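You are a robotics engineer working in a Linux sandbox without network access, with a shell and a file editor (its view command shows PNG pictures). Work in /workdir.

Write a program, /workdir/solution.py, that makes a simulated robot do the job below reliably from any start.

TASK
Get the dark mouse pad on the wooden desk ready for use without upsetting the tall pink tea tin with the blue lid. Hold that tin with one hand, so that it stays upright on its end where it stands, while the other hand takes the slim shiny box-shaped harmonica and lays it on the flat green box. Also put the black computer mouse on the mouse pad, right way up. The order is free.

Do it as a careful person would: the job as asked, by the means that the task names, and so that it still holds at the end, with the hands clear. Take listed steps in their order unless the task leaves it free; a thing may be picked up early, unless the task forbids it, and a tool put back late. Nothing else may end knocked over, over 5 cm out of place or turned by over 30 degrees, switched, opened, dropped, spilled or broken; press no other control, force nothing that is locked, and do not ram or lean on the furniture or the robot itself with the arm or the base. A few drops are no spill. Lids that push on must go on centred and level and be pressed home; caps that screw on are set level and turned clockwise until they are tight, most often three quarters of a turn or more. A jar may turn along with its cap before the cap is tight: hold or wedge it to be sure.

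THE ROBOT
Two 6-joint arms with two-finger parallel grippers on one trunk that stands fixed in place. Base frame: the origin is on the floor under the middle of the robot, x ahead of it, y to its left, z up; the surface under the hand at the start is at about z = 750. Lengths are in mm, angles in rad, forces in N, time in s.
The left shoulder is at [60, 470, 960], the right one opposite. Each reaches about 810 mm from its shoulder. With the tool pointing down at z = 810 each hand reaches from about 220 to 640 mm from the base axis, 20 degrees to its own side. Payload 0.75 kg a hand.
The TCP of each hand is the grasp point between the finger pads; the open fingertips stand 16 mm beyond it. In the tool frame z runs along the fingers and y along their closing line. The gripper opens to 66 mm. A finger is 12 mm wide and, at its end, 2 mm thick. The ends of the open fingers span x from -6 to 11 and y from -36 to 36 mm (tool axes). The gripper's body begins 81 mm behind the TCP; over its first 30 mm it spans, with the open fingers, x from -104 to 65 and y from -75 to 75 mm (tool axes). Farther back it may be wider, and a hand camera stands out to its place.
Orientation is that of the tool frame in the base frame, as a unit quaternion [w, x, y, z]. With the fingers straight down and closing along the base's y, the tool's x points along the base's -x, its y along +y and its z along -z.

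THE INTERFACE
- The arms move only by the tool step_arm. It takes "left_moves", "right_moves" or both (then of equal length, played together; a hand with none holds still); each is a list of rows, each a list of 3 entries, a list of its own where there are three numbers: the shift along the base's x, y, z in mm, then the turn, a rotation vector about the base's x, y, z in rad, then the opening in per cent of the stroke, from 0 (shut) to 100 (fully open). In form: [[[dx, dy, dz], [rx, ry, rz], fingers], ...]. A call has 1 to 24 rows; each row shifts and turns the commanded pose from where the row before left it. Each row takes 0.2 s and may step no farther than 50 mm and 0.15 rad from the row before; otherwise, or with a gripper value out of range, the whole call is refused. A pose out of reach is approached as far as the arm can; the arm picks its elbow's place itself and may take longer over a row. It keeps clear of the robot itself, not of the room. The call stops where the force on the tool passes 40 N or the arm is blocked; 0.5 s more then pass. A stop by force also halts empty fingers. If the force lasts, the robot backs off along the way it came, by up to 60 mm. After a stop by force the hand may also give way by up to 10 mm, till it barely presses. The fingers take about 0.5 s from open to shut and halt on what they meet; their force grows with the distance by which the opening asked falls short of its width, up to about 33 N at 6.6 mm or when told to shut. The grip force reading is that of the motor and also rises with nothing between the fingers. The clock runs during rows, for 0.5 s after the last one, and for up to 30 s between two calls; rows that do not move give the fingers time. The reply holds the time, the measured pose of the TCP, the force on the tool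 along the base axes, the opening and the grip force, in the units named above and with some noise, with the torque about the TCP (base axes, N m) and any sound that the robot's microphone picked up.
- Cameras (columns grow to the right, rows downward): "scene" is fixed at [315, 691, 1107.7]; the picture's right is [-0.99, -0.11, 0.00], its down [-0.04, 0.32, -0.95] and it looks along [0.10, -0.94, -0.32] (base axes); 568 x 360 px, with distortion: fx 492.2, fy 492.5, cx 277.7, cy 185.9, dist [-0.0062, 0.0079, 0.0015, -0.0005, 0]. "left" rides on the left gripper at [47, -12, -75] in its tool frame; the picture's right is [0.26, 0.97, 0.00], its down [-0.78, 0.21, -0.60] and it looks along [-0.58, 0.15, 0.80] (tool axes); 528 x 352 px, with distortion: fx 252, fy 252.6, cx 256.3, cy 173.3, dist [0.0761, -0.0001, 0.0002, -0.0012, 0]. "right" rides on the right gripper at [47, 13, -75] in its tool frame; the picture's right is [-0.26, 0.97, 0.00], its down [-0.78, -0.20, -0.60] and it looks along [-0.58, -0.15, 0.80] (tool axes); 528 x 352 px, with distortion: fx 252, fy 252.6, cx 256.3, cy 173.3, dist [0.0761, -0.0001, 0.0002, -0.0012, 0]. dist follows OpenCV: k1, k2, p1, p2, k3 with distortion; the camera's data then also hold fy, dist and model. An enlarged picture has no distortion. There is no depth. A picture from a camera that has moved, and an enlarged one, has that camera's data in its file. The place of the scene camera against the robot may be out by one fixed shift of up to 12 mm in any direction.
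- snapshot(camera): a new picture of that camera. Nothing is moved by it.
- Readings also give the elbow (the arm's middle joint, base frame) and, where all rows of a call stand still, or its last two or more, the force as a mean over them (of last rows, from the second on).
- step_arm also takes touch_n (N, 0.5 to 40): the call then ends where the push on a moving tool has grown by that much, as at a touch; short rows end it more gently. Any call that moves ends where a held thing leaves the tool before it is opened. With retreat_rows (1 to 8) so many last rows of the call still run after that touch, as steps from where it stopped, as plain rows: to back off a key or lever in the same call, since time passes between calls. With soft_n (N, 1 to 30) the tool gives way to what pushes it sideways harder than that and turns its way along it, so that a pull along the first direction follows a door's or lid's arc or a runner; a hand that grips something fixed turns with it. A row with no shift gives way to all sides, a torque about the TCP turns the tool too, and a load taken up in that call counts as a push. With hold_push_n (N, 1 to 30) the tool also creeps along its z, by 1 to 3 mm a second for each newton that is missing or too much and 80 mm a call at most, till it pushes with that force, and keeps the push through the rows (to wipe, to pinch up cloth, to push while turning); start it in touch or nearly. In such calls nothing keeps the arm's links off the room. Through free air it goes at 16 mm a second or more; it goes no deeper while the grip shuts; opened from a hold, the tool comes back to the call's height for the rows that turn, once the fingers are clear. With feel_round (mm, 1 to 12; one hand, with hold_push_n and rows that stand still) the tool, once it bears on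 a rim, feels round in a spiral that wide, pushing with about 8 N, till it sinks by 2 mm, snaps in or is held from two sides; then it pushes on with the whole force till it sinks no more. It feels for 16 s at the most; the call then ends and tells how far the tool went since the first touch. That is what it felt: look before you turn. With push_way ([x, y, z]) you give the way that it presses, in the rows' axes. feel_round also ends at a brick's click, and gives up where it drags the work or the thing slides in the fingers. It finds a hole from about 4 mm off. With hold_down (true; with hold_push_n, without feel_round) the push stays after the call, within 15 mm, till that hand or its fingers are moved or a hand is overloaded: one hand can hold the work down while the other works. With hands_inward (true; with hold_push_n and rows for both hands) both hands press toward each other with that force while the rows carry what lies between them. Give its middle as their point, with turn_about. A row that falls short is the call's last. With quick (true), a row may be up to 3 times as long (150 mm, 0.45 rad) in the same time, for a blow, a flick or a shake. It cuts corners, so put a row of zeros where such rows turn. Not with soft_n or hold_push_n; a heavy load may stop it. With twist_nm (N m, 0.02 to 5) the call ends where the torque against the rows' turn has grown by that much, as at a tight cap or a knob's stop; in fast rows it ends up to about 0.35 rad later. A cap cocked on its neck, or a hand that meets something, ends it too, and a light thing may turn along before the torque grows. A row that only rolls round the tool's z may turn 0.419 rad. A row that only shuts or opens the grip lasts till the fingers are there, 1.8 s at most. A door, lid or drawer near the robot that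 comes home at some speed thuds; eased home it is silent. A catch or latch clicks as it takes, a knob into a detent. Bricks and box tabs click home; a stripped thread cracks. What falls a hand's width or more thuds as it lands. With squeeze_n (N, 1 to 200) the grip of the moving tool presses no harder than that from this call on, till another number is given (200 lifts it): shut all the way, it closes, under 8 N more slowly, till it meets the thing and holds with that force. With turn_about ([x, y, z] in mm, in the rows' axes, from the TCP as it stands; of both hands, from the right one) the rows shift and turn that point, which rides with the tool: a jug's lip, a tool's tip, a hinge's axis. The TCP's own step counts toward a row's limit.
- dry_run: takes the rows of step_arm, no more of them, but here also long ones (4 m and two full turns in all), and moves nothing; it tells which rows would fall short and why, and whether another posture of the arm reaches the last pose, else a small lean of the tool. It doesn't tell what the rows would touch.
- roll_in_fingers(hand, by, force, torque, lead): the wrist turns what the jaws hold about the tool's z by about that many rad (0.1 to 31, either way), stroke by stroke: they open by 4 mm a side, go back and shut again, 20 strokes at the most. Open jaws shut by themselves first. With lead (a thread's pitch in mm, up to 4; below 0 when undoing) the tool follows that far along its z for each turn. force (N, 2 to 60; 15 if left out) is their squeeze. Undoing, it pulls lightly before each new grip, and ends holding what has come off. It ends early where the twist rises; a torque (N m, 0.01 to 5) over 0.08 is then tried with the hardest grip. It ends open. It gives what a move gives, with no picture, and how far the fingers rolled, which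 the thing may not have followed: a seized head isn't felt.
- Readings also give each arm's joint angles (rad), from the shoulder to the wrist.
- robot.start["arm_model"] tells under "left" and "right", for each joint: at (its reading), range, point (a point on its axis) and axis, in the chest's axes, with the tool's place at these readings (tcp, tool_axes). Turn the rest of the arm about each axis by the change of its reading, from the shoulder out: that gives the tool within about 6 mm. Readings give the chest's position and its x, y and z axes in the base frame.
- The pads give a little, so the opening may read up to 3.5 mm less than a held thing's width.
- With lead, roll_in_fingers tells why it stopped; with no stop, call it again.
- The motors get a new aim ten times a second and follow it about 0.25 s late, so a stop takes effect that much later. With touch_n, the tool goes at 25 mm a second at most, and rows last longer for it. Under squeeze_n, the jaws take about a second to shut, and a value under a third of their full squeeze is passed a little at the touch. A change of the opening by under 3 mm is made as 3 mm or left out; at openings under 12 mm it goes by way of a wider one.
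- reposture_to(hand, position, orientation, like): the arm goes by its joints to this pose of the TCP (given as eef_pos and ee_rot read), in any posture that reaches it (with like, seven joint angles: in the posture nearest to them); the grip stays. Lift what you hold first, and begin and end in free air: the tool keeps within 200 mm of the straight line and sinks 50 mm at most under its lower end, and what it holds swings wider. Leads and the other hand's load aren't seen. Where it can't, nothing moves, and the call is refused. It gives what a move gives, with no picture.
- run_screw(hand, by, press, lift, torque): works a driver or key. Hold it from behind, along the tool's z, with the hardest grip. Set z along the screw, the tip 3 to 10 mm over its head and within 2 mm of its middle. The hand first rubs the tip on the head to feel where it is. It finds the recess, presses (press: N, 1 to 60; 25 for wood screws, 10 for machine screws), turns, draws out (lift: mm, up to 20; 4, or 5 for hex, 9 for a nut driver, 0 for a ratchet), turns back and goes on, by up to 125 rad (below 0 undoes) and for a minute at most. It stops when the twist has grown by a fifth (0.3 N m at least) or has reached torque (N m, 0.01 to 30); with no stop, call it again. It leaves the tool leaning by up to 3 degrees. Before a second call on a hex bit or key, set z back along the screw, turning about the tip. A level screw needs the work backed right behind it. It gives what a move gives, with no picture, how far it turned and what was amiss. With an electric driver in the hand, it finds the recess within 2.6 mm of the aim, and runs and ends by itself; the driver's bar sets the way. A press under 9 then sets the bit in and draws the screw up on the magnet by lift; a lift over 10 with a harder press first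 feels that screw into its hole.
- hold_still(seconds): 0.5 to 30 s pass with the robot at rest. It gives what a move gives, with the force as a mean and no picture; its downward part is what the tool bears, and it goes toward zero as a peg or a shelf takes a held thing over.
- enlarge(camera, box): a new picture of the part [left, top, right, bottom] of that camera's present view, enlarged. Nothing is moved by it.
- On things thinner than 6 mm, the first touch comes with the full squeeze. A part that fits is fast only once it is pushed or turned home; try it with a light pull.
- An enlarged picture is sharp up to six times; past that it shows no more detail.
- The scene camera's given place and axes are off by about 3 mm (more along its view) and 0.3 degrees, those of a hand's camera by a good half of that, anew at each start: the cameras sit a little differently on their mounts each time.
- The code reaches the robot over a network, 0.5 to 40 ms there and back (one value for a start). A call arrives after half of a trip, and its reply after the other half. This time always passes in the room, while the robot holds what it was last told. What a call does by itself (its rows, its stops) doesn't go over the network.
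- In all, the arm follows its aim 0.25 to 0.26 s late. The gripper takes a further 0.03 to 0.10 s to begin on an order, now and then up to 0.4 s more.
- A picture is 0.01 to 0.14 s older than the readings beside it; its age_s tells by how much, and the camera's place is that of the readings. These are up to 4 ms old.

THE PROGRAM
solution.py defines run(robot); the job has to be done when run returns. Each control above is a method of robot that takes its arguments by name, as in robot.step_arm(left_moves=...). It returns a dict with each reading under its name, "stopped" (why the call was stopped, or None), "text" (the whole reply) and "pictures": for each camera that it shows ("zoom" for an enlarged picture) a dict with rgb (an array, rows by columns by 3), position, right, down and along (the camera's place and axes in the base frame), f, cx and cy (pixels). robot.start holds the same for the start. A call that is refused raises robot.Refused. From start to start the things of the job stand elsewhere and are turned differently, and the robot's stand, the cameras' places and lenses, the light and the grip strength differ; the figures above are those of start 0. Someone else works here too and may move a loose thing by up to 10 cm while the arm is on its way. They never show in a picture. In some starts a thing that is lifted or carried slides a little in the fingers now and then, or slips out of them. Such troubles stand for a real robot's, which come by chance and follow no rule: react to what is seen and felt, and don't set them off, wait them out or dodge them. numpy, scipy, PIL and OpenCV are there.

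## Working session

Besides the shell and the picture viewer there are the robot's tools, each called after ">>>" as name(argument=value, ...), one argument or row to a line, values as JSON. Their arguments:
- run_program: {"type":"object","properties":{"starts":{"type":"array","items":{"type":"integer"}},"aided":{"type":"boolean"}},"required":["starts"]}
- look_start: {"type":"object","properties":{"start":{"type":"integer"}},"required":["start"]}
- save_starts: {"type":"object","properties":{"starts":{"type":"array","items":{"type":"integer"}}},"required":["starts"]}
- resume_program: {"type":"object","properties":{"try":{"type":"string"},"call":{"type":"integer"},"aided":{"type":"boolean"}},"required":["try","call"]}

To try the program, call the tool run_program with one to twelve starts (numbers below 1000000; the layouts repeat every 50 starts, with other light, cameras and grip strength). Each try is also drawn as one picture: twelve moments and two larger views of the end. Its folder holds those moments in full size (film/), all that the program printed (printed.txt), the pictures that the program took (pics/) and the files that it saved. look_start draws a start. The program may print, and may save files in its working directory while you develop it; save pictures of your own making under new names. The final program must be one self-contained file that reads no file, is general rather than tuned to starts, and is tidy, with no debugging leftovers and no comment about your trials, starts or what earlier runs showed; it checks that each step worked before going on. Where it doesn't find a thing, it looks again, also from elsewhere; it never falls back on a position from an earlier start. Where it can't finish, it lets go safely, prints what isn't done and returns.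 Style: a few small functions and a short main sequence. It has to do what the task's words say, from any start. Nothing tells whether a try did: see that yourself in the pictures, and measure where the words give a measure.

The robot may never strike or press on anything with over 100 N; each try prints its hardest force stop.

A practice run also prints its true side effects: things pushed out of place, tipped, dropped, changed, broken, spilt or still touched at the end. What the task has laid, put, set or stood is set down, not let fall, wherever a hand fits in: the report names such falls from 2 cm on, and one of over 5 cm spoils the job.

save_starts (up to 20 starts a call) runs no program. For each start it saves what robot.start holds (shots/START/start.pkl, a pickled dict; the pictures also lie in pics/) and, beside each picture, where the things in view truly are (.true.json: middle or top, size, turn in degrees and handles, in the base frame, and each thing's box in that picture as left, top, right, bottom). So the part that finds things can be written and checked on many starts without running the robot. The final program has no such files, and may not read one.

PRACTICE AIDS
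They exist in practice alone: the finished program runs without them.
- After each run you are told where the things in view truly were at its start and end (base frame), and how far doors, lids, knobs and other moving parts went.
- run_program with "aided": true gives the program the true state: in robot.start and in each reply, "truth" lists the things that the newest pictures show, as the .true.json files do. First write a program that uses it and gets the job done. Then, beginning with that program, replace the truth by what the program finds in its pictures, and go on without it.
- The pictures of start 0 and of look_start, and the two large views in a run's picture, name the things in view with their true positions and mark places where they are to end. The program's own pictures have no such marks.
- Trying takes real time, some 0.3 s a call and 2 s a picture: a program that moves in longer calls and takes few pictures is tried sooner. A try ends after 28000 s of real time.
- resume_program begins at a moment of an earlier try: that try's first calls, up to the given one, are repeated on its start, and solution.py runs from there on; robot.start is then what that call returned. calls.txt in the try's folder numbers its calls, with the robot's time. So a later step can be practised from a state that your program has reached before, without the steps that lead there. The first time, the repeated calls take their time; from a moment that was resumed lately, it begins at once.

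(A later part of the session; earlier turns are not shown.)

```bash
cd /workdir; ls; ls dev; wc -l src/*.py; cat dev/final.py
```

```text
dev
m1.png
old
pics
runs
shots
solution.py
src
start0
__pycache__
a.txt
all_top.py
b.txt
build.py
cal.py
cb.py
ck.py
cs.py
data.py
dbg.py
ed.py
el.py
ev.py
fake.py
feas.py
feas2.py
feas3.py
final.py
fit0.py
fit_005_start21.png
fit_005_start6.png
fitj.py
fl.py
gb.py
gk.py
gt.py
hand.py
hard.py
hb.py
hb2.py
kin.py
lay.py
ld.py
lib.py
lk.py
lk2.py
m1.png
m2.png
mb.py
mkexp.py
mm.py
mm2.py
mo.py
mont.py
multi.py
mv.py
need.py
nn.sh
onpad.py
opts.py
ortho.py
ortho_raw.npy
ov.py
ov2.py
ov3.py
p2.py
p3l2.py
p4l2.py
pb.py
pc.py
pe.py
pe2.py
pe3.py
pe4.py
plan0.py
plot.py
po.py
po2.py
pu.py
ref.npz
ref.pkl
ref.py
rs.py
sb.py
shell.npy
shell.py
show.py
sl.py
slack.py
st.py
steps.py
stops.py
summ.py
sv.py
t29.py
tau.py
td.py
te.npy
te.py
tin.py
tops.py
tr.py
vA.py
vis.py
wide.py
  189 src/p1_geometry.py
  154 src/p2_arm.py
  216 src/p3_vision.py
  157 src/p4_survey.py
  523 src/p5_skills.py
   30 src/w2_mouse.py
   29 src/w3_zoom.py
   35 src/w4_roll.py
   38 src/w5_drag.py
   44 src/w6_buttons.py
   31 src/w7_hook.py
   24 src/w8_front.py
   41 src/x0_log.py
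   23 src/x1_slack.py
 1534 total
import glob,re
s=''.join(open(glob.glob(f'/workdir/src/{p}*.py')[0]).read() for p in('p1','p2','p3','p4','p5'))
s=''.join(l for l in s.splitlines(True) if not l.strip().startswith('note('))
a='''    best, least = optimise(cost, [0, .5, -.8, -1], [3.99, .85, .8, 1], 2500)
    return best
'''
assert a in s; s=s.replace(a,'''    return optimise(cost, [0, .5, -.8, -1], [3.99, .85, .8, 1], 2500)[0]
''')
assert 'note(' not in s
open('/workdir/solution.py','w').write(s); compile(s,'s','exec')
print(len(s.splitlines()),'lines; long:',[(i+1,len(l)) for i,l in enumerate(s.splitlines()) if len(l)>120])
```

```bash
cd /workdir; cat src/p5_skills.py
```

```text
# ---------------------------------------------------------------- holding the tin

def crowding(arm, q, places, wanted, **options):
    """The cost of postures (first axis: stages of a move) that are close to things or stretched out."""
    return (np.maximum(wanted - arm.clearance(q, places, low=True, **options).min(0), 0)**2 / 8
            + 8 * np.maximum(.8 - q[..., 2].min(0), 0))


def in_view(R, p, back):
    """A pose drawn back and toward the camera's side, so that the camera shows what was between the fingers."""
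    return R, p + back * (.9 * R[..., 0] - R[..., 2])


TIN_SPAN = 54.


def tin_grip(place, v, back=0, up=0):
    """The tin is wider than the gripper opens, so one fingertip goes on its lid and one against its wall.

    v holds the wall, the lean toward it, the lean along it and the side of the camera.
    """
    wall, lean, sideways, flip = v.T
    facing = rot(2, place[3] + np.pi / 2 * np.floor(wall))
    R = facing @ rot(1, -lean) @ rot(0, sideways) @ rot(2, np.sign(flip) * np.pi / 2) @ DOWN
    half, corner = TIN_SPAN / 2 + 1, 6 * np.abs(np.sin(sideways))
    inward = half * np.cos(lean) - corner * np.sin(lean) - SIZE['tin'][0] / 2 + 1.5 - back
    height = SIZE['tin'][2] - half * np.sin(lean) + corner * np.cos(lean) + up
    return R, place[:3] + apply(facing, np.stack([inward, 0 * inward, height], -1)) - R @ FINGERTIP


def before_tin(place, v):
    """A pose above the lid from which the camera shows the whole tin."""
    return in_view(*tin_grip(place, v, 20, 30), 45)


def plan_tin_grip(desk, arm, working):
    """Chooses a grip on the tin that leaves the other arm room for the joint angles at which it is to work."""
    def cost(v):
        q = np.stack([joints_for(arm.side, *pose(desk.places['tin'], v)) for pose in (tin_grip, before_tin)])
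        return (crowding(arm, q, desk.without('tin'), 25) + ((v[:, 1] - .62) / .15)**2 + (v[:, 2] / .4)**2
                + crowding(arm, q[:1], desk.without('tin'), 50, other_q=working) / 10)

    best, least = optimise(cost, [0, .5, -.8, -1], [3.99, .85, .8, 1], 2500)
    note('tin grip', best, least)
    return best


def holds_tin(arm):
    return arm.bearing and arm.read('grip_width') > TIN_SPAN - 9 and arm.read('finger_force') > 2


def hold_tin(desk, arm, working):
    """Steadies the tin with one hand and leaves that hand pressing on it."""
    let_go_of_tin(arm)
    desk.rest(arm.other)
    for _ in range(4):
        v, arm.opening = plan_tin_grip(desk, arm, working), STROKE
        arm.travel(joints_for(arm.side, *before_tin(desk.places['tin'], v)), desk.places)
        arm.settle(*before_tin(desk.places['tin'], v), 8)
        if desk.still_there('tin', View(arm)):
            tin, arm.opening = desk.places['tin'], TIN_SPAN
            arm.settle(*tin_grip(tin, v, 10, 20), 3)
            arm.settle(*tin_grip(tin, v, 5, 9), 2)
            arm.follow([joints_for(arm.side, *tin_grip(tin, v, 0, 5))], 3)
            sunk, arm.bearing = arm.press(18), 14
            note('pressed', sunk, arm.pose()[1] - tin_grip(tin, v)[1], arm.read('wrist_force'), arm.read('grip_width'))
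            for squeeze in (13, 7):
                arm.grip(TIN_SPAN - 10, squeeze_n=squeeze)
            note('held', arm.pose()[1] - tin_grip(tin, v)[1], arm.read('wrist_force'), arm.read('grip_width'), arm.read('finger_force'))
            if sunk < 13 and length(arm.pose()[1] - tin_grip(tin, v)[1]) < 10 and holds_tin(arm):
                tin[:3] += 3 * rot(2, tin[3] + np.pi / 2 * np.floor(v[0]))[:, 0]  # it gives way to the squeeze
                return
            let_go_of_tin(arm)
        desk.find_again('tin', arm)
    raise Trouble('the tin could not be held')


def let_go_of_tin(arm):
    if arm.bearing:
        note('tin after', arm.pose()[1], arm.read('wrist_force'), arm.read('grip_width'), arm.read('finger_force'))
        arm.bearing = 0
        arm.grip(STROKE)
        R, p = arm.pose()
        arm.settle(R, p + 25 * UP - 12 * R[:, 2], 6)
        arm.settle(R, p + 50 * UP - 30 * R[:, 2], 8)


# ---------------------------------------------------------------- picking up

GOAL = {'harmonica': 'box', 'mouse': 'pad'}
OPENING = {'harmonica': 54., 'mouse': STROKE}
# A grasp is the camera's side, then pitch, roll, skew and place along the thing, with these bounds and usual spreads.
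# The mouse is widest at its base, and is taken there, level: just behind its side buttons, or else ahead of them.
GRASPS = {'harmonica': ([-1.1, -.45, -.7, -40], [1.1, .45, .7, 40], [.7, .3, .5, 28]),
          'mouse': ([-1, -.15, -.02, -12.5], [1, .02, .02, 35], [.6, .08, .25, 13])}


def grasp_pose(name, place, v, up=0, back=0):
    """The tool's pose across a thing.

    To spare the mouse's side buttons it keeps a little to the left while it is higher up, and farther back
    if the wider edge of the fingertips points up at them.
    """
    flip, pitch, roll, skew, along = v.T
    along = along - 5 * ((name == 'mouse') & (flip <= 0) & (pitch < .1) & (along < 0))
    across = rot(2, place[..., 3] + skew)
    R = across @ rot(0, roll) @ rot(1, pitch) @ rot(2, np.pi * (flip > 0)) @ DOWN
    tips = np.stack([-8 * np.sin(pitch), np.full_like(pitch, up / 10),
                     2.5 + (OPENING[name] / 2 + 2) * np.abs(np.sin(roll)) + 6 * np.abs(np.sin(pitch)) + up], -1)
    middle = place[..., :3] + along[..., None] * rot(2, place[..., 3])[..., 0]
    return in_view(R, middle + apply(across, tips) - R @ FINGERTIP, back)


def spots(desk, name, v):
    """Places well within a thing's goal, by two numbers from -1 to 1 and the yaw; the box has only its middle."""
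    goal = GOAL[name]
    extent = np.abs(SHAPE[name] @ rot(2, desk.places[goal][3] - v[:, 2])).max(1)[:, :2]
    own = v[:, :2] * (np.array(SIZE[goal][:2]) / 2 - extent - 12) * (goal == 'pad')
    return np.c_[placed(np.c_[own, np.full(len(v), SIZE[goal][2])], desk.places[goal]), v[:, 2]]


def least_pitch(desk, name):
    """How far the hand has to lean to reach a free spot of a thing's goal."""
    rest = desk.without(name, GOAL[name])

    def cost(v):
        spot = spots(desk, name, v)
        q = joints_for('right', *grasp_pose(name, spot, np.pad(v[:, 3:], ((0, 0), (0, 3)))))
        tight = np.maximum(SIZE[name][0] / 2 + 10 - room_distance(spot[:, :3] + 20 * UP, rest), 0)
        return crowding(desk.right, q[None], rest, 20) + tight + 2 * v[:, 4] + (v[:, :2]**4).sum(1)

    return optimise(cost, [-1, -1, -4, -1, 0], [1, 1, 4, 1, 1])[0][4]


def plan_grasp(desk, name, place, pitch=0, effort=(3000, 8), flips=(-1, 1), **options):
    """The best grasp of a thing at place with at least that pitch, and its cost."""
    low, high, usual = GRASPS[name]
    low, high = [min(flips), *low], [max(flips), *high]
    rest = desk.without(name, 'box' if place[2] >= BOX_TOP else None)

    def allowed(v):
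        return np.c_[v[:, :4], np.where(v[:, 4] < 15, low[4], high[4])] if name == 'mouse' else v

    def cost(v):
        q = np.stack([joints_for('right', *grasp_pose(name, place, v, *away)) for away in ((0, 0), (30, 0), (25, 45))])
        off_end = np.abs(v[:, 4]) + SIZE[name][1] / 2 * np.abs(np.tan(v[:, 3])) + 11 - SIZE[name][0] / 2
        return (crowding(desk.right, q, rest, 12, opening=OPENING[name], **options) + np.maximum(off_end, 0)**2
                + (np.maximum(pitch - np.abs(v[:, 1]), 0) / .04)**2 + ((v[:, 1:] / usual)**2).sum(1))

    best, least = optimise(lambda v: cost(allowed(v)), low, high, *effort)
    return allowed(best[None])[0], least


# Where along its left and its right side a thing may be pushed: at its ends to turn it, at its middle to shift it.
# On the mouse these points are clear of the side buttons.
PUSH_POINTS = {'harmonica': [(-38, 0, 38)] * 2, 'mouse': [(-42, -18, 42), (-42, -14, 42)]}


def cross_section(name, along):
    apart = np.abs(SHAPE[name][:, 0] - along)
    return SHAPE[name][apart < apart.min() + 8]


def pushed(name, place, along, travel, taper=.003):
    """Where a thing gets whose point along is pushed across it by travel mm; the tapered mouse also slides away."""
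    gyration, drift = .4 * SIZE[name][0], -taper * along * abs(travel) * (name == 'mouse')
    angle, shift = travel * np.array([along, gyration**2]) / (along**2 + gyration**2)
    return place + np.r_[rot(2, place[3] + angle / 2) @ [drift, shift, 0], angle]


def overhang(R, ahead):
    """The angle by which the shut fingers, which widen toward the hand, lean over what they push ahead."""
    edges = np.array([(x, y, -1) for x in (-.38, .19) for y in (-.43, .43)]) @ np.swapaxes(R, -1, -2)
    return np.arctan2(edges @ ahead, edges[..., 2]).max(-1)


def push_pose(name, place, along, travel, w, share, off=0, up=0, back=0):
    """The pose of the shut fingers at a share of a push; w holds their azimuth, lean, roll, height and gap when off.

    Fingers that lean over the thing meet it above their tips. Tips that start high sink, lest they skid over it.
    """
    side, R, now = -np.sign(travel), aimed(*w.T[:3]), pushed(name, place, along, share * travel, 0)
    midway = rot(2, (place[3] + now[3]) / 2)
    run = R[..., 2] @ midway / -R[..., 2, 2:]
    slope = np.tan(np.clip(overhang(R, -side * midway[:, 1]), 0, 1.2))[..., None]
    section, height = cross_section(name, along), w[..., 3] - .7 * share**.5 * np.maximum(w[..., 3] - 17, 0)
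    rise = section[:, 2] - w[..., 3:4]
    flanks = section[:, 1] + np.where(rise > 0, slope, 1) * rise + 4 * np.hypot(1, slope)
    met_at = np.maximum(section[flanks.argmax(-1), 2] - w[..., 3], 0)
    tip = np.stack([along + run[..., 0] * met_at, side * (flanks.max(-1) + off * w[..., 4]), height + up], -1)
    contact = np.array([along, side * SIZE[name][1] / 3, 0])
    return in_view(R, placed(tip, place) + placed(contact, now) - placed(contact, place) - R @ FINGERTIP, back)


def free_room(desk, name, place):
    """The gap from a thing at place to the nearest thing that it could run into."""
    edge = placed(SHAPE[name] * (1, 1, 0) + UP, place)
    to_pad = thing_distance(edge, 'pad', desk.places['pad']).min() if place[2] < PAD_TOP else np.inf
    return min((room_distance(placed(core(name)[:, :3], place), desk.without(name)) - core(name)[:, 3]).min(), to_pad)


def open_pushes(desk, name, place):
    """The pushes that run a thing at place into nothing, each with a cost for its length and its narrowness."""
    for point, travel in product(range(3), (-38, 38, -70, 70, -54, 54, -90, 90, -22, 22, -110, 110)):
        along = PUSH_POINTS[name][travel > 0][point]
        gaps = [free_room(desk, name, pushed(name, place, along, share * travel)) for share in (0, .3, .6, 1)]
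        cost = max(min(gaps[0], 12) - min(gaps), 0)**2 / 8 + (travel / 70)**2
        if cost < 12:
            yield along, travel, cost


def plan_push(desk, arm, name, place, along, travel):
    """The best way for the hand to make a push, and its cost."""
    balls, rest = arm_balls(0), desk.without(name)
    way = [pushed(name, place, along, share * travel) for share in (0, .3, .6, 1)]
    ahead = np.sign(travel) * rot(2, way[2][3])[:, 1]
    care = 150 if name == 'mouse' and along > 0 else 1  # the fingers must not come over the mouse's buttons
    inward = -np.fix(along / 30) * rot(2, place[3])[:, 0]  # leaning over an end this way, they would not turn it

    def cost(w):
        poses = [push_pose(name, place, along, travel, w, *stage) for stage in ((0, 1, 45), (0, 1), [.3], [.6], [1])]
        q, (R, p) = np.stack([joints_for(arm.side, *pose) for pose in poses]), poses[0]
        sight = apply(np.swapaxes(R, 1, 2), place[:3] - p) - arm.mount[1]
        centres = ball_centres(arm.side, q, balls)
        from_body = np.min([thing_distance(now, name, at) for now, at in zip(centres[1:], way)], 0) - balls[:, 4]
        short = (np.where(balls[:, 0] == 4, 8, 2) + balls[:, 4] - room_distance(centres, rest)).max((0, 2))
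        over, over_middle = np.maximum(-R[:, :, 2] @ np.c_[ahead, inward], 0).T
        return (crowding(arm, q, rest, 10, opening=0)
                + np.maximum(8 - from_body[:, :-20].min(1), 0)**2 / 8 + np.maximum(short, 0)**2
                + 5 * np.maximum(.9 - sight @ arm.mount[0][:, 2] / length(sight), 0)
                + (np.maximum(overhang(R, ahead) - .85, 0) / .1)**2 + w[:, 1]**2 + (w[:, 3] / 20)**2
                + care * (over + ((10 - w[:, 4]) / 5)**2) + 80 * over * over_middle)

    highest = cross_section(name, along)[:, 2].max() - 9
    return optimise(cost, [-2, 0, -4, 8, 3], [2, 1.1, 4, highest, 12], 800, 10, .005)


def hardship(cost):
    """A grasp's cost on the scale of pushes; from 16 on the hand may brush something."""
    return 2 * np.sqrt(cost) + 12 * (cost > 16)


def far_out(place):
    """The cost of a place near the end of the right arm's reach."""
    return max(length(place[:2] - SHOULDER['right'][:2]) - 600, 0) / 2


def best_push(desk, arm, name, pitch, limit):
    """The first of one or two pushes that, with the right hand's grasp to follow, cost least and under limit."""
    def search(place, limit, more):
        best = None
        for along, travel, cost in open_pushes(desk, name, place):
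            after = pushed(name, place, along, travel)
            cost += more * (far_out(after) - far_out(place))
            rest = hardship(plan_grasp(desk, name, after, pitch, (600, 5))[1])
            if more or cost + rest < limit:
                w, effort = plan_push(desk, arm, name, place, along, travel)
                cost += effort if effort < 70 else np.inf
                if more and cost < limit:
                    rest = min(rest, search(after, min(rest, limit - cost), False)[1] + 2)
                if cost + rest < limit:
                    best, limit = (along, travel, w), cost + rest
        return best, limit

    best, total = search(desk.places[name], limit, False)
    if total > 30:
        best, total = search(desk.places[name], limit, True)
    note('shove', best, total)
    return best


def approach(desk, arm, name, pose, opening=STROKE):
    """Brings the hand to a pose over a thing; tells whether the thing is still there.

    If the view from that pose leaves it in doubt, a look from above decides.
    """
    before = placed(SHAPE[name], desk.places[name])
    for confirmed in (False, True):
        arm.opening = opening
        arm.travel(joints_for(arm.side, *pose), desk.places)
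        arm.settle(*pose, 8)
        if confirmed or desk.still_there(name, View(arm)):
            return True
        desk.locate(name, arm)
        if length(placed(SHAPE[name], desk.places[name]) - before).max() > 10:
            return False


def back_off(arm, opening):
    """Stops bearing down, opens the fingers and lifts them clear."""
    arm.follow([arm.joints()])
    arm.grip(opening)
    R, p = arm.pose()
    arm.settle(R, p + 50 * UP, 8, 10)


def push(desk, arm, name, along, travel, w):
    def pose(*stage):
        return push_pose(name, desk.places[name], along, travel, w, *stage)

    roomy = arm.clearance(joints_for(arm.side, *pose(0, 1, 45)), desk.places) > 10
    if approach(desk, arm, name, pose(0, 1, 45), STROKE if roomy else 0):
        arm.grip(0, squeeze_n=10)
        arm.settle(*pose(0, 1, 35), 4)
        if arm.settle(*pose(0, 1), 2.5, 8):
            arm.follow([joints_for(arm.side, *pose(*stage)) for stage in [*np.linspace(0, 1, 8)[:, None], (1, 1)]], 6)
            desk.places[name] = pushed(name, desk.places[name], along, travel)
        back_off(arm, 0)


def holds(arm, name):
    return {'harmonica': 19 < arm.read('grip_width') < 42, 'mouse': 47 < arm.read('grip_width') < 65}[name]


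def grasp(desk, name, v):
    """Takes a thing with the right hand, fingertips on the desk; tells whether it is held."""
    arm = desk.right
    if not approach(desk, arm, name, grasp_pose(name, desk.places[name], v, 25, 45)):
        return False
    arm.opening = OPENING[name]
    arm.settle(*grasp_pose(name, desk.places[name], v, 30), 3)
    arm.settle(*grasp_pose(name, desk.places[name], v, 18), 2, 8)
    down = arm.settle(*grasp_pose(name, desk.places[name], v, 2), 3, 5)
    if down:
        arm.press(13)
        note('down', (arm.pose()[1] - grasp_pose(name, desk.places[name], v)[1]) @ rot(2, desk.places[name][3]), arm.read('wrist_force'))
        for opening in (44, 36) if abs(v[2]) > .15 else ():  # a rolled hand has to sink as it shuts
            arm.grip(opening, squeeze_n=8)
            arm.press(13)
            note('sunk', (arm.pose()[1] - grasp_pose(name, desk.places[name], v)[1]) @ rot(2, desk.places[name][3]), arm.read('wrist_force'), arm.read('grip_width'))
        arm.grip(0, squeeze_n=30)
        note('closed', arm.read('grip_width'), arm.read('finger_force'), (arm.pose()[1] - grasp_pose(name, desk.places[name], v)[1])[2])
        if holds(arm, name):
            return True
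    back_off(arm, OPENING[name])
    return False


def best_to_carry(desk, name, grasps):
    """Of some grasps and their costs, the one that is best with the way to the goal counted in."""
    totals = [(cost + Load(desk, name, v, grasp_pose(name, desk.places[name], v)).cost / 2, v)
              for v, cost in grasps if cost < 30]
    note('options', totals)
    if not totals:
        raise Trouble(f'the {name} lies where the hand cannot take it')
    return min(totals, key=lambda entry: entry[0])[1]


def pick(desk, name):
    """Grasps a thing, or only turns it if it lies badly for the hand; gives the load, if there is one."""
    pitch = least_pitch(desk, name)
    grasps = [plan_grasp(desk, name, desk.places[name], pitch, flips=[flip]) for flip in (-1, 1)]
    cost = min(cost for _, cost in grasps)
    note('grasp', name, pitch, cost)
    if cost > 7 and (best := best_push(desk, desk.right, name, pitch, hardship(cost) + 30 * (cost > 30))):
        return push(desk, desk.right, name, *best)
    v = best_to_carry(desk, name, grasps)
    return Load(desk, name, v, desk.right.pose()) if grasp(desk, name, v) else None


# ---------------------------------------------------------------- carrying and setting down

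CARRY_HEIGHT = 782.


class Load:
    """A thing that the right hand has taken in a pose and squared up. Its place has a fifth number: its roll."""

    def __init__(self, desk, name, v, pose):
        self.desk, self.name, self.arm = desk, name, desk.right
        (R, p), held = pose, np.array([v[4], 0, SIZE[name][2] / 2])
        self.R = grasp_pose(name, np.zeros(4), v * (1, 1, 0, 0, 1))[0]
        self.p = held - self.R @ ((placed(held, desk.places[name]) - p) @ R * (1, 0, 1))
        self.way, self.cost = self.plan(self.place(pose))

    def place(self, pose=None):
        R, p = pose or self.arm.pose()
        M = R @ self.R.T
        return np.r_[p - M @ self.p, np.arctan2(M[1, 0], M[0, 0]), np.arcsin(M[2, 1])]

    def joints(self, place):
        turned = rot(2, place[..., 3]) @ rot(0, place[..., 4])
        return joints_for('right', turned @ self.R, place[..., :3] + turned @ self.p)

    def plan(self, start):
        """A low way over the desk to a free spot of the goal (on the box: along a diagonal), and its cost."""
        goal, start[2] = GOAL[self.name], CARRY_HEIGHT
        balls = [(4, *(ball[:3] - self.p) @ self.R, ball[3]) for ball in core(self.name)]

        def tight(q, wanted):
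            rest = self.desk.without(self.name, goal)
            return crowding(self.arm, q, rest, wanted, opening=OPENING[self.name], load=balls)

        def ways(v):
            spot = np.c_[spots(self.desk, self.name, v[:, :3] + (0, 0, start[3])), np.zeros(len(v))]
            end = np.where(np.arange(5) == 2, CARRY_HEIGHT, spot)
            via = (start + end) / 2 + v[:, 3:]
            return np.concatenate([np.linspace(start + 0 * end, via, 6), np.linspace(via, end, 6)[1:], [spot]])

        def cost(v):
            way = ways(v)
            q = np.unwrap(self.joints(way), axis=0)
            return (tight(q[1:2], 8) + tight(q[2:], 16) + tight(q[-1:], 35) / 20 + (np.diff(q, axis=0)**2).sum((0, 2))
                    + 2.5 * (v[:, :2]**4).sum(1) + length(v[:, 3:5]) / 100 + v[:, 5] / 8 + (v[:, 6:]**2).sum(1)
                    + 8 * (goal == 'box') * np.cos(2 * (way[-1, :, 3] - self.desk.places[goal][3]))**2)

        best, least = optimise(cost, [-1, -1, -3.3, -150, -150, 0, -1, -.3], [1, 1, 3.3, 150, 150, 40, 1, .3], 1000, 10)
        note('carry', best, least)
        return ways(best[None])[:, 0], least

    def carry(self):
        """Goes to above the goal as last seen; gives the spot on it, or None if the thing has slipped out."""
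        for stretch, pace in ((self.way[:1], 8), (self.way[1:6], 18), (self.way[6:-1], 18)):
            now = self.place()
            now[3] += np.round((stretch[0, 3] - now[3]) / (2 * np.pi)) * 2 * np.pi
            self.arm.follow(self.joints(densely([now, *stretch], 4)), pace)
            if not holds(self.arm, self.name):
                return None
        return self.way[-1]

    def set_down(self, spot):
        """Lowers the thing by the soft shoulder till it rests on the spot, or on what is under it, and lets go."""
        spot = self.place() if spot is None else spot
        spot[2] = self.desk.height_under(self.name, spot[:2])
        if holds(self.arm, self.name):
            above = self.joints(spot)
            above[1] -= 18 / length(spot[:3] - SHOULDER['right'])
            self.arm.settle(*tool_pose('right', above), 4)
            self.arm.press(self.place()[2] - spot[2] + 9)
        self.desk.places[self.name] = np.r_[self.place()[:2], spot[2], self.place()[3]]
        note('set', self.place() - spot, self.arm.read('wrist_force'), self.arm.read('grip_width'))
        back_off(self.arm, min(SIZE[self.name][1] + 14, STROKE))


def lies_on_goal(desk, name):
    goal = GOAL[name]
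    own = (desk.places[name][:3] - desk.places[goal][:3]) @ rot(2, desk.places[goal][3])
    return (np.abs(own[:2]) < np.array(SIZE[goal][:2]) / 2 - {'box': 30, 'pad': 34}[goal]).all()


def bring(desk, name):
    """Brings a thing onto its goal, looking again and starting over after a push, a miss or a slip."""
    for _ in range(14):
        if name == 'harmonica' and not holds_tin(desk.left):
            v, _ = plan_grasp(desk, name, desk.places[name], other_q=REST['left'])
            hold_tin(desk, desk.left, joints_for('right', *grasp_pose(name, desk.places[name], v, 20)))
        load = pick(desk, name)
        if load:
            load.set_down(load.carry() if load.cost < 60 else None)
            desk.locate(GOAL[name], desk.right)
        desk.locate(name, desk.right)
        if lies_on_goal(desk, name):
            return
    raise Trouble(f'the {name} could not be brought onto the {GOAL[name]}')


# ---------------------------------------------------------------- the job

def turn_harmonica(desk):
    """Only the right hand reaches the box; if the harmonica lies badly for it, the left hand turns that first."""
    for _ in range(3):
        cost = plan_grasp(desk, 'harmonica', desk.places['harmonica'], other_q=REST['left'])[1]
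        note('awkward', cost)
        best = cost > 12 and best_push(desk, desk.left, 'harmonica', 0, hardship(cost))
        if not best:
            return
        if holds_tin(desk.right):
            push(desk, desk.left, 'harmonica', *best)
            desk.locate('harmonica', desk.left)
        else:
            hold_tin(desk, desk.right, REST['left'])


def move_harmonica(desk):
    """Lays the harmonica on the box; whichever hand works on it, the other holds the tin."""
    try:
        with suppress(Trouble):
            turn_harmonica(desk)
        let_go_of_tin(desk.right)
        bring(desk, 'harmonica')
    finally:
        for arm in (desk.right, desk.left):
            let_go_of_tin(arm)
    desk.rest(desk.left)
    desk.locate('tin', desk.right)


def move_mouse(desk):
    desk.rest(desk.left)
    bring(desk, 'mouse')


def check_harmonica(desk):
    """Looks whether the harmonica has stayed on the box, and puts it back if not."""
    for name in ('box', 'harmonica'):
        desk.locate(name, desk.right)
    if not lies_on_goal(desk, 'harmonica'):
        move_harmonica(desk)


def withdraw(desk):
    for arm in (desk.right, desk.left):
        desk.rest(arm)


def attempt(step, desk):
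    """Runs a step; tells whether it worked, and prints why not."""
    try:
        step(desk)
        return True
    except (Trouble, desk.right.robot.Refused) as trouble:
        print(f"Not done: {step.__name__.replace('_', ' ')}, because {trouble}")
        return False


def run(robot):
    desk = Desk(robot)
    if attempt(Desk.survey, desk):
        if all([attempt(move_harmonica, desk), attempt(move_mouse, desk)]):
            attempt(check_harmonica, desk)
        attempt(withdraw, desk)
```

```bash
cd /workdir/dev; cat p3l2.py; echo ------; cat p4l2.py; echo -----; cat p2.py; echo ----; cat ck.py; echo ----; cat gk.py; echo; ls ../runs | tail -30
```

```text
import sys,pickle; sys.path.insert(0,'/workdir')
from feas3 import *
S.note=lambda *a: print('   ',*a) if a[0] in ('shove','options') else None
st=pickle.load(open('../runs/050_start51302/state.pkl','rb'))[0]
def gaps(d,q):
    B=arm_balls(66); g=room_distance(ball_centres('right',q,B),{'room':d.places['room']})-B[:,4]
    return np.array([g[B[:,0]==k].min() for k in range(5)]).round(),q.round(2)
for k in (16,18):
    d=desk_of(4); d.places={n:v.copy() for n,v in st[k][0].items()}; name='mouse'
    for _ in range(4):
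        t=time.time(); pitch=least_pitch(d,name); G=[plan_grasp(d,name,d.places[name],pitch,flips=[f]) for f in (-1,1)]; c=min(c for _,c in G)
        print(k,d.places[name],'grasp',[(v.round(2),round(c,1),gaps(d,joints_for('right',*grasp_pose(name,d.places[name],v)))) for v,c in G],flush=True)
        b=c>7 and best_push(d,d.right,name,pitch,hardship(c)+30*(c>30))
        if not b: best_to_carry(d,name,G); break
        d.places[name]=pushed(name,d.places[name],*b[:2])
------
import sys,pickle; sys.path.insert(0,'/workdir')
from feas3 import *
st=pickle.load(open('../runs/050_start51302/state.pkl','rb'))[0]
for k in (16,18):
    d=desk_of(4); d.places={n:v.copy() for n,v in st[k][0].items()}; name='mouse'; at=d.places[name]; print(at)
    for along,travel,c in open_pushes(d,name,at):
        after=pushed(name,at,along,travel); v,g=plan_grasp(d,name,after,0,(600,5))
        if g<60:
            w,e=plan_push(d,d.right,name,at,along,travel); print('  ',along,travel,'c %.1f effort %.1f'%(c,e),w.round(2),'->',after[[0,1,3]].round(2),'grasp %.1f'%g,v.round(2),'total %.1f'%(c+e+hardship(g)),flush=True)
-----
import sys; sys.path.insert(0,'/workdir')
from feas3 import *
S.note=print
def go(n,place=None):
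    d=desk_of(n); d.places['harmonica']=d.places['box']+(0,0,11,.785); name='mouse'
    if place is not None: d.places[name]=np.array(place,float)
    for _ in range(4):
        t=time.time(); pitch=least_pitch(d,name); v,c=plan_grasp(d,name,d.places[name],pitch); print(n,d.places[name],'grasp %.0f'%c,flush=True)
        if c<7: break
        b=best_push(d,d.right,name,pitch,hardship(c)+30*(c>30)); print('   %.0fs'%(time.time()-t))
        if not b: break
        d.places[name]=pushed(name,d.places[name],*b[:2])
for a in sys.argv[1:]:
    a=eval(a); go(*a) if isinstance(a,tuple) else go(a)
----
"""clicks and moved controls"""
import pickle,sys,glob,numpy as np
for d in sorted(sum([glob.glob(f'../runs/{r}_start*') for r in sys.argv[1:]],[])):
    ev=[]
    for s in pickle.load(open(d+'/steps.pkl','rb')):
        x={k:round(v,1) for k,v in s['truth'].items() if np.isscalar(v) and abs(v)>.25}
        if x and (not ev or ev[-1][2]!=x): ev.append((s['views'],round(s['t']),x))
        if s['r'].get('heard'): ev.append((s['views'],round(s['t']),s['r']['heard']))
    print(d[8:],ev)
----
"""mouse grasps: hand's lean along the mouse, true place of the fingertip, and whether a side button went down"""
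import pickle,sys,glob,numpy as np; sys.path.insert(0,'/workdir')
from solution import *
out=[]
for d in sorted(glob.glob('../runs/0[345]*')):
    if int(d[8:11])<int(sys.argv[1]): continue
    try: S=pickle.load(open(d+'/steps.pkl','rb')); st=pickle.load(open(d+'/state.pkl','rb'))[0]
    except Exception: continue
    for i,s in enumerate(S or []):
        if s['side']=='right' and s['o'].get('squeeze_n')==30 and s['r']['right_grip_width']>47:
            m=st[s['views']-1][0].get('mouse')
            if m is None: continue
            F=rot(2,m[3]); R,p=s['pose']; z=R[:,2]@F; tip=(p+R@FINGERTIP-m[:3])@F; y=R[:,1]@F; y*=np.sign(y[1])
            j=i+1
            while j<len(S) and S[j]['opening']==0: j+=1
            snd=[k-i for k in range(i-4,min(j+1,len(S))) if 'click' in str(S[k]['r'].get('sound','')) or any('mouse' in n and 'button' in n for n in S[k]['truth'])]
            tilt=max([(S[k]['truth'].get('wireless mouse') or (0,0,0))[2] or 0 for k in range(i,j)])
            out.append((np.arctan2(-z[0],-z[2]),d[8:],'camera %s'%('front' if (R[:,0]@F)[0]>0 else 'rear '),tip.round(),'roll %5.2f'%y[2],'w %.1f f %.0f'%(s['r']['right_grip_width'],s['r']['right_finger_force']),'tilt',tilt,'slip' if S[j-1]['r']['right_grip_width']<40 else '',snd))
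for o in sorted(out,key=lambda o:o[0]): print('%5.2f'%o[0],o[1].ljust(16),*o[2:])

046_start161651
046_start271948
046_start33475
046_start37811
046_start407888
046_start466480
046_start600859
046_start663132
046_start686029
046_start686427
046_start708137
047_start271948
048_start104
048_start129
048_start148
049_start208215
049_start270045
049_start320262
049_start390874
049_start51302
049_start547216
049_start766797
049_start778293
049_start829260
050_start320262
050_start51302
050_start829260
051_start152
051_start202
051_start51302
```

```bash
cd /workdir; cat src/p1_geometry.py src/p2_arm.py
```

```text
"""Hold the tea tin while the harmonica goes onto the green box, then put the mouse on its pad.

Lengths are in mm and angles in rad. A thing's place is (x, y, z of its underside, yaw).
"""
from contextlib import suppress
from itertools import accumulate, product

import cv2
import numpy as np
from scipy.optimize import least_squares
from scipy.spatial.transform import Rotation

RNG = np.random.default_rng(0)
UP = np.array([0., 0, 1])


class Trouble(Exception):
    """A step could not be done."""


# ---------------------------------------------------------------- geometry

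def rot(axis, angle):
    """Rotation matrices about the x, y or z axis (0, 1, 2)."""
    angle = np.asarray(angle, float)
    i, j = (axis + 1) % 3, (axis + 2) % 3
    R = np.zeros(angle.shape + (3, 3))
    R[..., axis, axis] = 1
    R[..., i, i] = R[..., j, j] = np.cos(angle)
    R[..., j, i], R[..., i, j] = np.sin(angle), -np.sin(angle)
    return R


def turn(vector):
    return Rotation.from_rotvec(vector).as_matrix()


def turn_between(start, end):
    return Rotation.from_matrix(end @ start.T).as_rotvec()


def apply(R, v):
    return np.einsum('...ij,...j->...i', R, v)


def length(v):
    return np.sqrt(np.einsum('...i,...i', v, v))


def placed(points, place):
    """Points of a thing's own frame in the base frame."""
    return points @ rot(2, place[3]).T + place[:3]


def optimise(cost, low, high, first=1500, rounds=8, finest=.015):
    """Random search in a box for the row of least cost; cost takes many rows at once."""
    low, high = np.array(low, float), np.array(high, float)
    rows = RNG.uniform(low, high, (first, len(low)))
    costs = cost(rows)
    for spread in np.geomspace(.15, finest, rounds):
        best = np.argsort(costs)[:20]
        tries = np.repeat(rows[best], 12, 0)
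        tries = np.clip(tries + RNG.normal(0, spread, tries.shape) * (high - low), low, high)
        rows, costs = np.vstack([rows[best], tries]), np.r_[costs[best], cost(tries)]
    return rows[np.argmin(costs)], costs.min()


# ---------------------------------------------------------------- the robot's build

SHOULDER = {'left': np.array([60., 470, 960]), 'right': np.array([60., -470, 960])}
JOINT_SIGNS = {'left': np.array([-1, 1, 1, -1, 1, -1]), 'right': np.ones(6)}
UPPER_ARM, FOREARM, HAND = np.array([59.55, 0, 300]), 300., 199.7
JOINT_LOW = np.array([-2.9, -1.7, .65, -2.8, .2, -2.95])
JOINT_HIGH = np.array([2.9, 1.18, 3.0, 2.8, 2.12, 2.95])
FLANGE = rot(1, np.pi / 2)
DOWN = np.diag([-1., 1, -1])
STROKE = 66.
FINGERTIP = np.array([5., 0, 16])


def link_frames(side, q):
    """Axes and origin of upper arm, forearm, wrist, hand and tool for joint angles q."""
    upper = rot(2, q[..., 0]) @ rot(1, q[..., 1])
    elbow = SHOULDER[side] + upper @ UPPER_ARM
    fore = upper @ rot(1, q[..., 2] - np.pi / 2)
    wrist = elbow + FOREARM * fore[..., 0]
    rolled = fore @ rot(0, q[..., 3])
    bent = rolled @ rot(1, q[..., 4])
    tool = bent @ rot(0, q[..., 5]) @ FLANGE
    return [(upper, SHOULDER[side] + 0 * elbow), (fore, elbow), (rolled, wrist), (bent, wrist),
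            (tool, wrist + HAND * tool[..., 2])]


def tool_pose(side, q):
    return link_frames(side, q)[-1]


def joints_for(side, R, p):
    """Joint angles for tool poses; a pose out of reach gives an elbow beyond its limit."""
    w = p - HAND * R[..., 2] - SHOULDER[side]
    upper, kink, far = length(UPPER_ARM), np.arctan2(UPPER_ARM[0], UPPER_ARM[2]), length(w)
    at_shoulder = np.arccos(np.clip((upper**2 + far**2 - FOREARM**2) / (2 * upper * far), -1, 1))
    at_elbow = np.arccos(np.clip((upper**2 + FOREARM**2 - far**2) / (2 * upper * FOREARM), -1, 1))
    q1 = np.arctan2(w[..., 1], w[..., 0])
    q2 = np.arctan2(length(w[..., :2]), w[..., 2]) - at_shoulder - kink
    q3 = np.pi - at_elbow + kink - np.maximum(far - upper - FOREARM, 0) / 100
    M = np.swapaxes(rot(2, q1) @ rot(1, q2 + q3 - np.pi / 2), -1, -2) @ R @ FLANGE.T
    return np.stack([q1, q2, q3, np.arctan2(M[..., 1, 0], -M[..., 2, 0]),
                     np.arccos(np.clip(M[..., 0, 0], -1, 1)), np.arctan2(M[..., 0, 1], M[..., 0, 2])], -1)


def beads(link, start, end, radius, count):
    return [(link, *centre, radius) for centre in np.linspace(start, end, count)]


def arm_balls(opening):
    """Rows of (link, x, y, z, radius) that cover an arm; the last twelve are the ends of the fingers."""
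    balls = (beads(0, (0, 0, 120), (0, 0, 300), 30, 5) + beads(0, (55, -35, 287), (55, 35, 287), 33, 3)
             + beads(1, (40, -12, 0), (40, 12, 0), 31, 2) + beads(1, (80, 0, 0), (200, 0, 0), 25, 5)
             + beads(2, (-75, 0, 0), (0, 0, 0), 34, 4) + beads(3, (25, 0, 12), (50, 0, 12), 35, 2)
             + beads(4, (-5, 0, -120), (-50, 0, -122), 24, 3) + beads(4, (-87, -5, -120), (-87, 5, -120), 28, 2)
             + beads(4, (-8, -65, -88), (-8, 65, -88), 17, 6) + beads(4, (11, -65, -88), (11, 65, -88), 17, 6)
             + beads(4, (54, -12, -86), (54, 12, -86), 16, 2))
    for z, x, out, radius in ((-60, (-17, 19), 17, 14), (-40, (-11, 15), 16, 12), (-20, (-6, 12), 11, 9),
                              (-3, (0, 8), 6, 6), (12, (2, 8), 3, 4)):
        for y in (-opening / 2 - out, opening / 2 + out):
            balls += beads(4, (x[0], y, z), (x[1], y, z), radius, 2)
    return np.array(balls)


def ball_centres(side, q, balls):
    frames = link_frames(side, q)
    return np.concatenate([origin[..., None, :] + balls[balls[:, 0] == link, 1:4] @ np.swapaxes(R, -1, -2)
                           for link, (R, origin) in enumerate(frames)], -2)


# ---------------------------------------------------------------- the desk and its things

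DESK, PAD_TOP, BOX_TOP = 750., 753., 761.
SIZE = {'pad': (270, 328, 3), 'box': (105, 105, 11), 'tin': (76, 76, 116),
        'harmonica': (102, 28, 21), 'mouse': (117, 63, 38)}

# The furniture to keep clear of, as blocks (two corners) and rods (two ends, radius), in the frame of the room,
# which is where the survey finds the mouse pad.
BLOCKS = np.array([[(-177, -620, 0), (245, -343, 398)],      # computer case
                   [(170, -110, 125), (230, 455, 465)],      # monitor
                   [(125, -30, 455), (230, 390, 515)],       # its lamp
                   [(200, -110, 0), (400, 455, 150)],        # what stands under it
                   [(101, -310, 0), (245, -166, 5)],         # coaster
                   [(-50, 160, 0), (105, 490, 40)]], float)  # keyboard
RODS = [((222, -253, 0), (222, -253, 240), 42),              # bottle
        ((-204, 208, 250), (-222, 191, 170), 42),            # microphone
        ((-222, 191, 170), (-235, 183, 105), 26),            # its plug
        ((-187, 229, 155), (-146, 274, 155), 28),            # its boom
        ((-146, 274, 155), (92, 515, 250), 30),
        ((11, 430, 260), (77, 499, 300), 36),
        ((92, 515, 250), (234, 657, 65), 35)]
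TRUNK = np.array([(-400, -900, 700), (175, 900, 835)], float)


def block_distance(points, low, high):
    beyond = np.maximum(low - points, points - high)
    return length(np.maximum(beyond, 0)) + np.minimum(beyond.max(-1), 0)


def rod_distance(points, start, end, radius):
    way = np.subtract(end, start)
    share = np.clip((points - start) @ way / (way @ way), 0, 1)
    return length(points - start - share[..., None] * way) - radius


def thing_distance(points, name, place):
    half, rounding = np.array(SIZE[name]) / 2, min(SIZE[name]) / 6
    own = (points - place[:3]) @ rot(2, place[3]) - half * UP
    return block_distance(own, rounding - half, half - rounding) - rounding


def core(name):
    """Rows of (x, y, z, radius): balls along the middle of a thing that about fill it."""
    long, wide, high = SIZE[name]
    return np.array([(x, 0, high / 2, wide / 2) for x in np.linspace(wide - long, long - wide, 5) / 2])


def room_distance(points, places):
    """Distance from points to the furniture, the robot's trunk and the given things."""
    own = (points - places['room'][:3]) @ rot(2, places['room'][3])
    return np.min([block_distance(own, *block) for block in BLOCKS] + [rod_distance(own, *rod) for rod in RODS]
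                  + [block_distance(points, *TRUNK)]
                  + [thing_distance(points, name, at) for name, at in places.items() if name not in ('room', 'pad')], 0)


# ---------------------------------------------------------------- moving an arm

STILL = (0 * UP, 0 * UP)


def usual_errors(side):
    """Columns: usual errors of an arm. Those of the joints shift the tool (three) or turn it about the TCP (three)."""
    q = joints_for(side, DOWN, np.array([420, np.sign(SHOULDER[side][1]) * 130, 880]))
    (R, p), (moved_R, moved_p) = tool_pose(side, q), tool_pose(side, q + np.eye(6) / 1000)
    usual = np.diag(np.repeat([1, 1, .004, 1.5], 3))
    usual[:6, :6] = np.linalg.inv(1000 * np.c_[(moved_p - p) / 4, turn_between(R, moved_R) / .035].T)
    return usual


class Arm:
    """One arm. Its joint angles and poses are the readings corrected by the calibration."""
    SLACK = .021  # the shoulder's friction gives way only once the command leads it by this angle

    def __init__(self, robot, side):
        self.robot, self.side, self.reading, self.opening = robot, side, robot.start, STROKE
        self.error = np.zeros(12)  # joint offsets, then turn and shift of the camera on its mount
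        self.usual, self.other, self.lead, self.bearing = usual_errors(side), None, 0, 0
        picture, (R, p) = robot.start['pictures'][side], self.pose()
        axes = np.array([picture['right'], picture['down'], picture['along']]).T
        self.mount = Rotation.from_matrix(R.T @ axes).as_matrix(), R.T @ (picture['position'] - p)

    def read(self, name):
        return np.array(self.reading[f'{self.side}_{name}'])

    def read_joints(self):
        return np.delete(self.read('joint angles'), 2) * JOINT_SIGNS[self.side]

    def joints(self):
        return self.read_joints() + self.error[:6]

    def pose(self):
        return tool_pose(self.side, self.joints())

    def step(self, rows, **options):
        """Plays rows of (shift, turn); tells whether all of them ran.

        A stop takes the lead from both arms, so an arm that is to keep bearing down takes that up again.
        """
        if self.other.bearing and not self.other.lead:
            self.other.press(self.other.bearing)
        parts = [int(max(length(shift) / 48, length(spin) / .14)) + 1 for shift, spin in rows]
        rows = [[(shift / count).tolist(), (spin / count).tolist(), 100 * float(self.opening) / STROKE]
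                for (shift, spin), count in zip(rows, parts) for _ in range(count)]
        for first in range(0, len(rows), 24):
            moves = {f'{self.side}_moves': rows[first:first + 24]}
            self.reading = self.other.reading = self.robot.step_arm(**moves, **options)
            if self.reading['stopped']:
                self.lead = self.other.lead = 0
                return False
        return True

    def follow(self, path, pace=28):
        """Goes through a list of joint angles, by about pace mm a row; tells whether nothing stopped it."""
        q = densely(np.unwrap(np.vstack([self.joints(), *path]), axis=0), .002) - self.error[:6]
        leads = list(accumulate(8 * np.diff(q[:, 1]), lambda lead, more: np.clip(lead + more, -self.SLACK, self.SLACK),
                                initial=self.lead))
        q[:, 1] += leads
        self.lead = leads[-1]
        R, p = tool_pose(self.side, q)
        time = np.r_[0, np.cumsum(np.maximum(length(np.diff(p, axis=0)), 250 * np.abs(np.diff(q, axis=0)).sum(1)))]
        marks = np.abs(time - np.linspace(0, time[-1], int(time[-1] / pace) + 2)[:, None]).argmin(1)
        return self.step([(p[b] - p[a], turn_between(R[a], R[b])) for a, b in zip(marks, marks[1:])] + [STILL])

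    def settle(self, R, p, within, pace=14):
        """Goes straight to a pose and makes up for what the soft joints leave short; tells whether it got there."""
        for _ in range(4):
            now_R, now_p = self.pose()
            if length(p - now_p) < within and length(turn_between(now_R, R)) < within / 75:
                break
            if not self.follow([joints_for(self.side, R, np.linspace(now_p, p, 6)[1:])], pace):
                break
        return length(p - self.pose()[1]) < 2 * within

    def press(self, depth):
        """Bears down by the soft shoulder alone, about half a newton a millimetre; tells how far the tool sank."""
        q, p = self.joints(), self.pose()[1]
        q[1] += depth / length(p - SHOULDER[self.side])
        if self.follow([q], 3):
            self.lead += q[1] - self.joints()[1]
        return p[2] - self.pose()[1][2]

    def grip(self, opening, **options):
        self.opening = opening
        return self.step([STILL] * 3, **options)

    def clearance(self, q, places, opening=STROKE, other_q=None, low=False, load=()):
        """Room in mm round the arm and the balls of its load at q; below zero also where a joint is beyond its limit.

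        With low, the ends of the fingers and the load may come down to the desk.
        """
        balls, other = np.vstack([arm_balls(opening), *load]), arm_balls(STROKE)
        centres = ball_centres(self.side, q, balls)
        others = ball_centres(self.other.side, self.other.joints() if other_q is None else other_q, other)
        apart = np.sqrt(np.maximum((centres**2).sum(-1)[..., None] - 2 * centres @ others.T + (others**2).sum(-1), 0))
        gaps = np.minimum(room_distance(centres, places), (apart - other[:, 4]).min(-1) - 15) - balls[:, 4]
        above = (centres[..., 2] - balls[:, 4])[..., :-12 - len(load) if low else None] - PAD_TOP + 6
        joint_room = np.minimum(q - JOINT_LOW, JOINT_HIGH - q).min(-1)
        return np.minimum(np.minimum(gaps.min(-1), above.min(-1)), np.where(joint_room > 0, np.inf, 300 * joint_room))

    def travel(self, goal, places):
        """Goes round the obstacles to the joint angles goal; after a stop it first goes back a little."""
        for _ in range(3):
            way = route(self.joints(), goal, lambda q: self.clearance(q, places, self.opening))
            path = densely([self.joints(), *way], .03)
            if self.follow(path):
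                return
            self.follow(path[length(path - self.joints()).argmin()::-1][:6], 14)
        raise Trouble(f'the {self.side} arm is blocked')


def densely(path, step):
    return np.vstack([np.linspace(a, b, int(np.abs(b - a).max() / step) + 2) for a, b in zip(path, path[1:])])


def route(start, goal, clearance):
    """A short path in joint space, by two random trees; only its ends may pass close to things."""
    ends, spare = np.array([start, goal]), clearance(np.array([start, goal])) - 3

    def free_part(a, b):
        q = densely([a, b], .03)
        need = np.minimum(wanted, (spare + 40 * length(q[:, None] - ends)).min(1))
        return q[np.cumprod(clearance(q) >= need) > 0]

    def free(a, b):
        part = free_part(a, b)
        return len(part) and np.allclose(part[-1], b)

    wanted, trees = 30, [[[start]], [[goal]]]
    if free(start, goal):
        return [goal]
    for count in range(2400):
        wanted = 30 - count / 100
        tree, opposite = trees[count % 2], trees[1 - count % 2]
        aim = np.clip(start + (goal - start) * RNG.random() + RNG.normal(0, .5, 6), JOINT_LOW, JOINT_HIGH)
        branch = min(tree, key=lambda path: length(path[-1] - aim))
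        part = free_part(branch[-1], aim)
        if len(part) > 2:
            tree.append(branch + [part[-2]])
            other = min(opposite, key=lambda path: length(path[-1] - part[-2]))
            if free(part[-2], other[-1]):
                path = densely((tree[-1] + other[::-1])[::-1 if count % 2 else 1], .1)
                for _ in range(80):
                    a, b = sorted(RNG.choice(len(path), 2, replace=False))
                    if free(path[a], path[b]):
                        path[a:b + 1] = np.linspace(path[a], path[b], b + 1 - a)
                return path
    raise Trouble('there is no free way for the arm')
```

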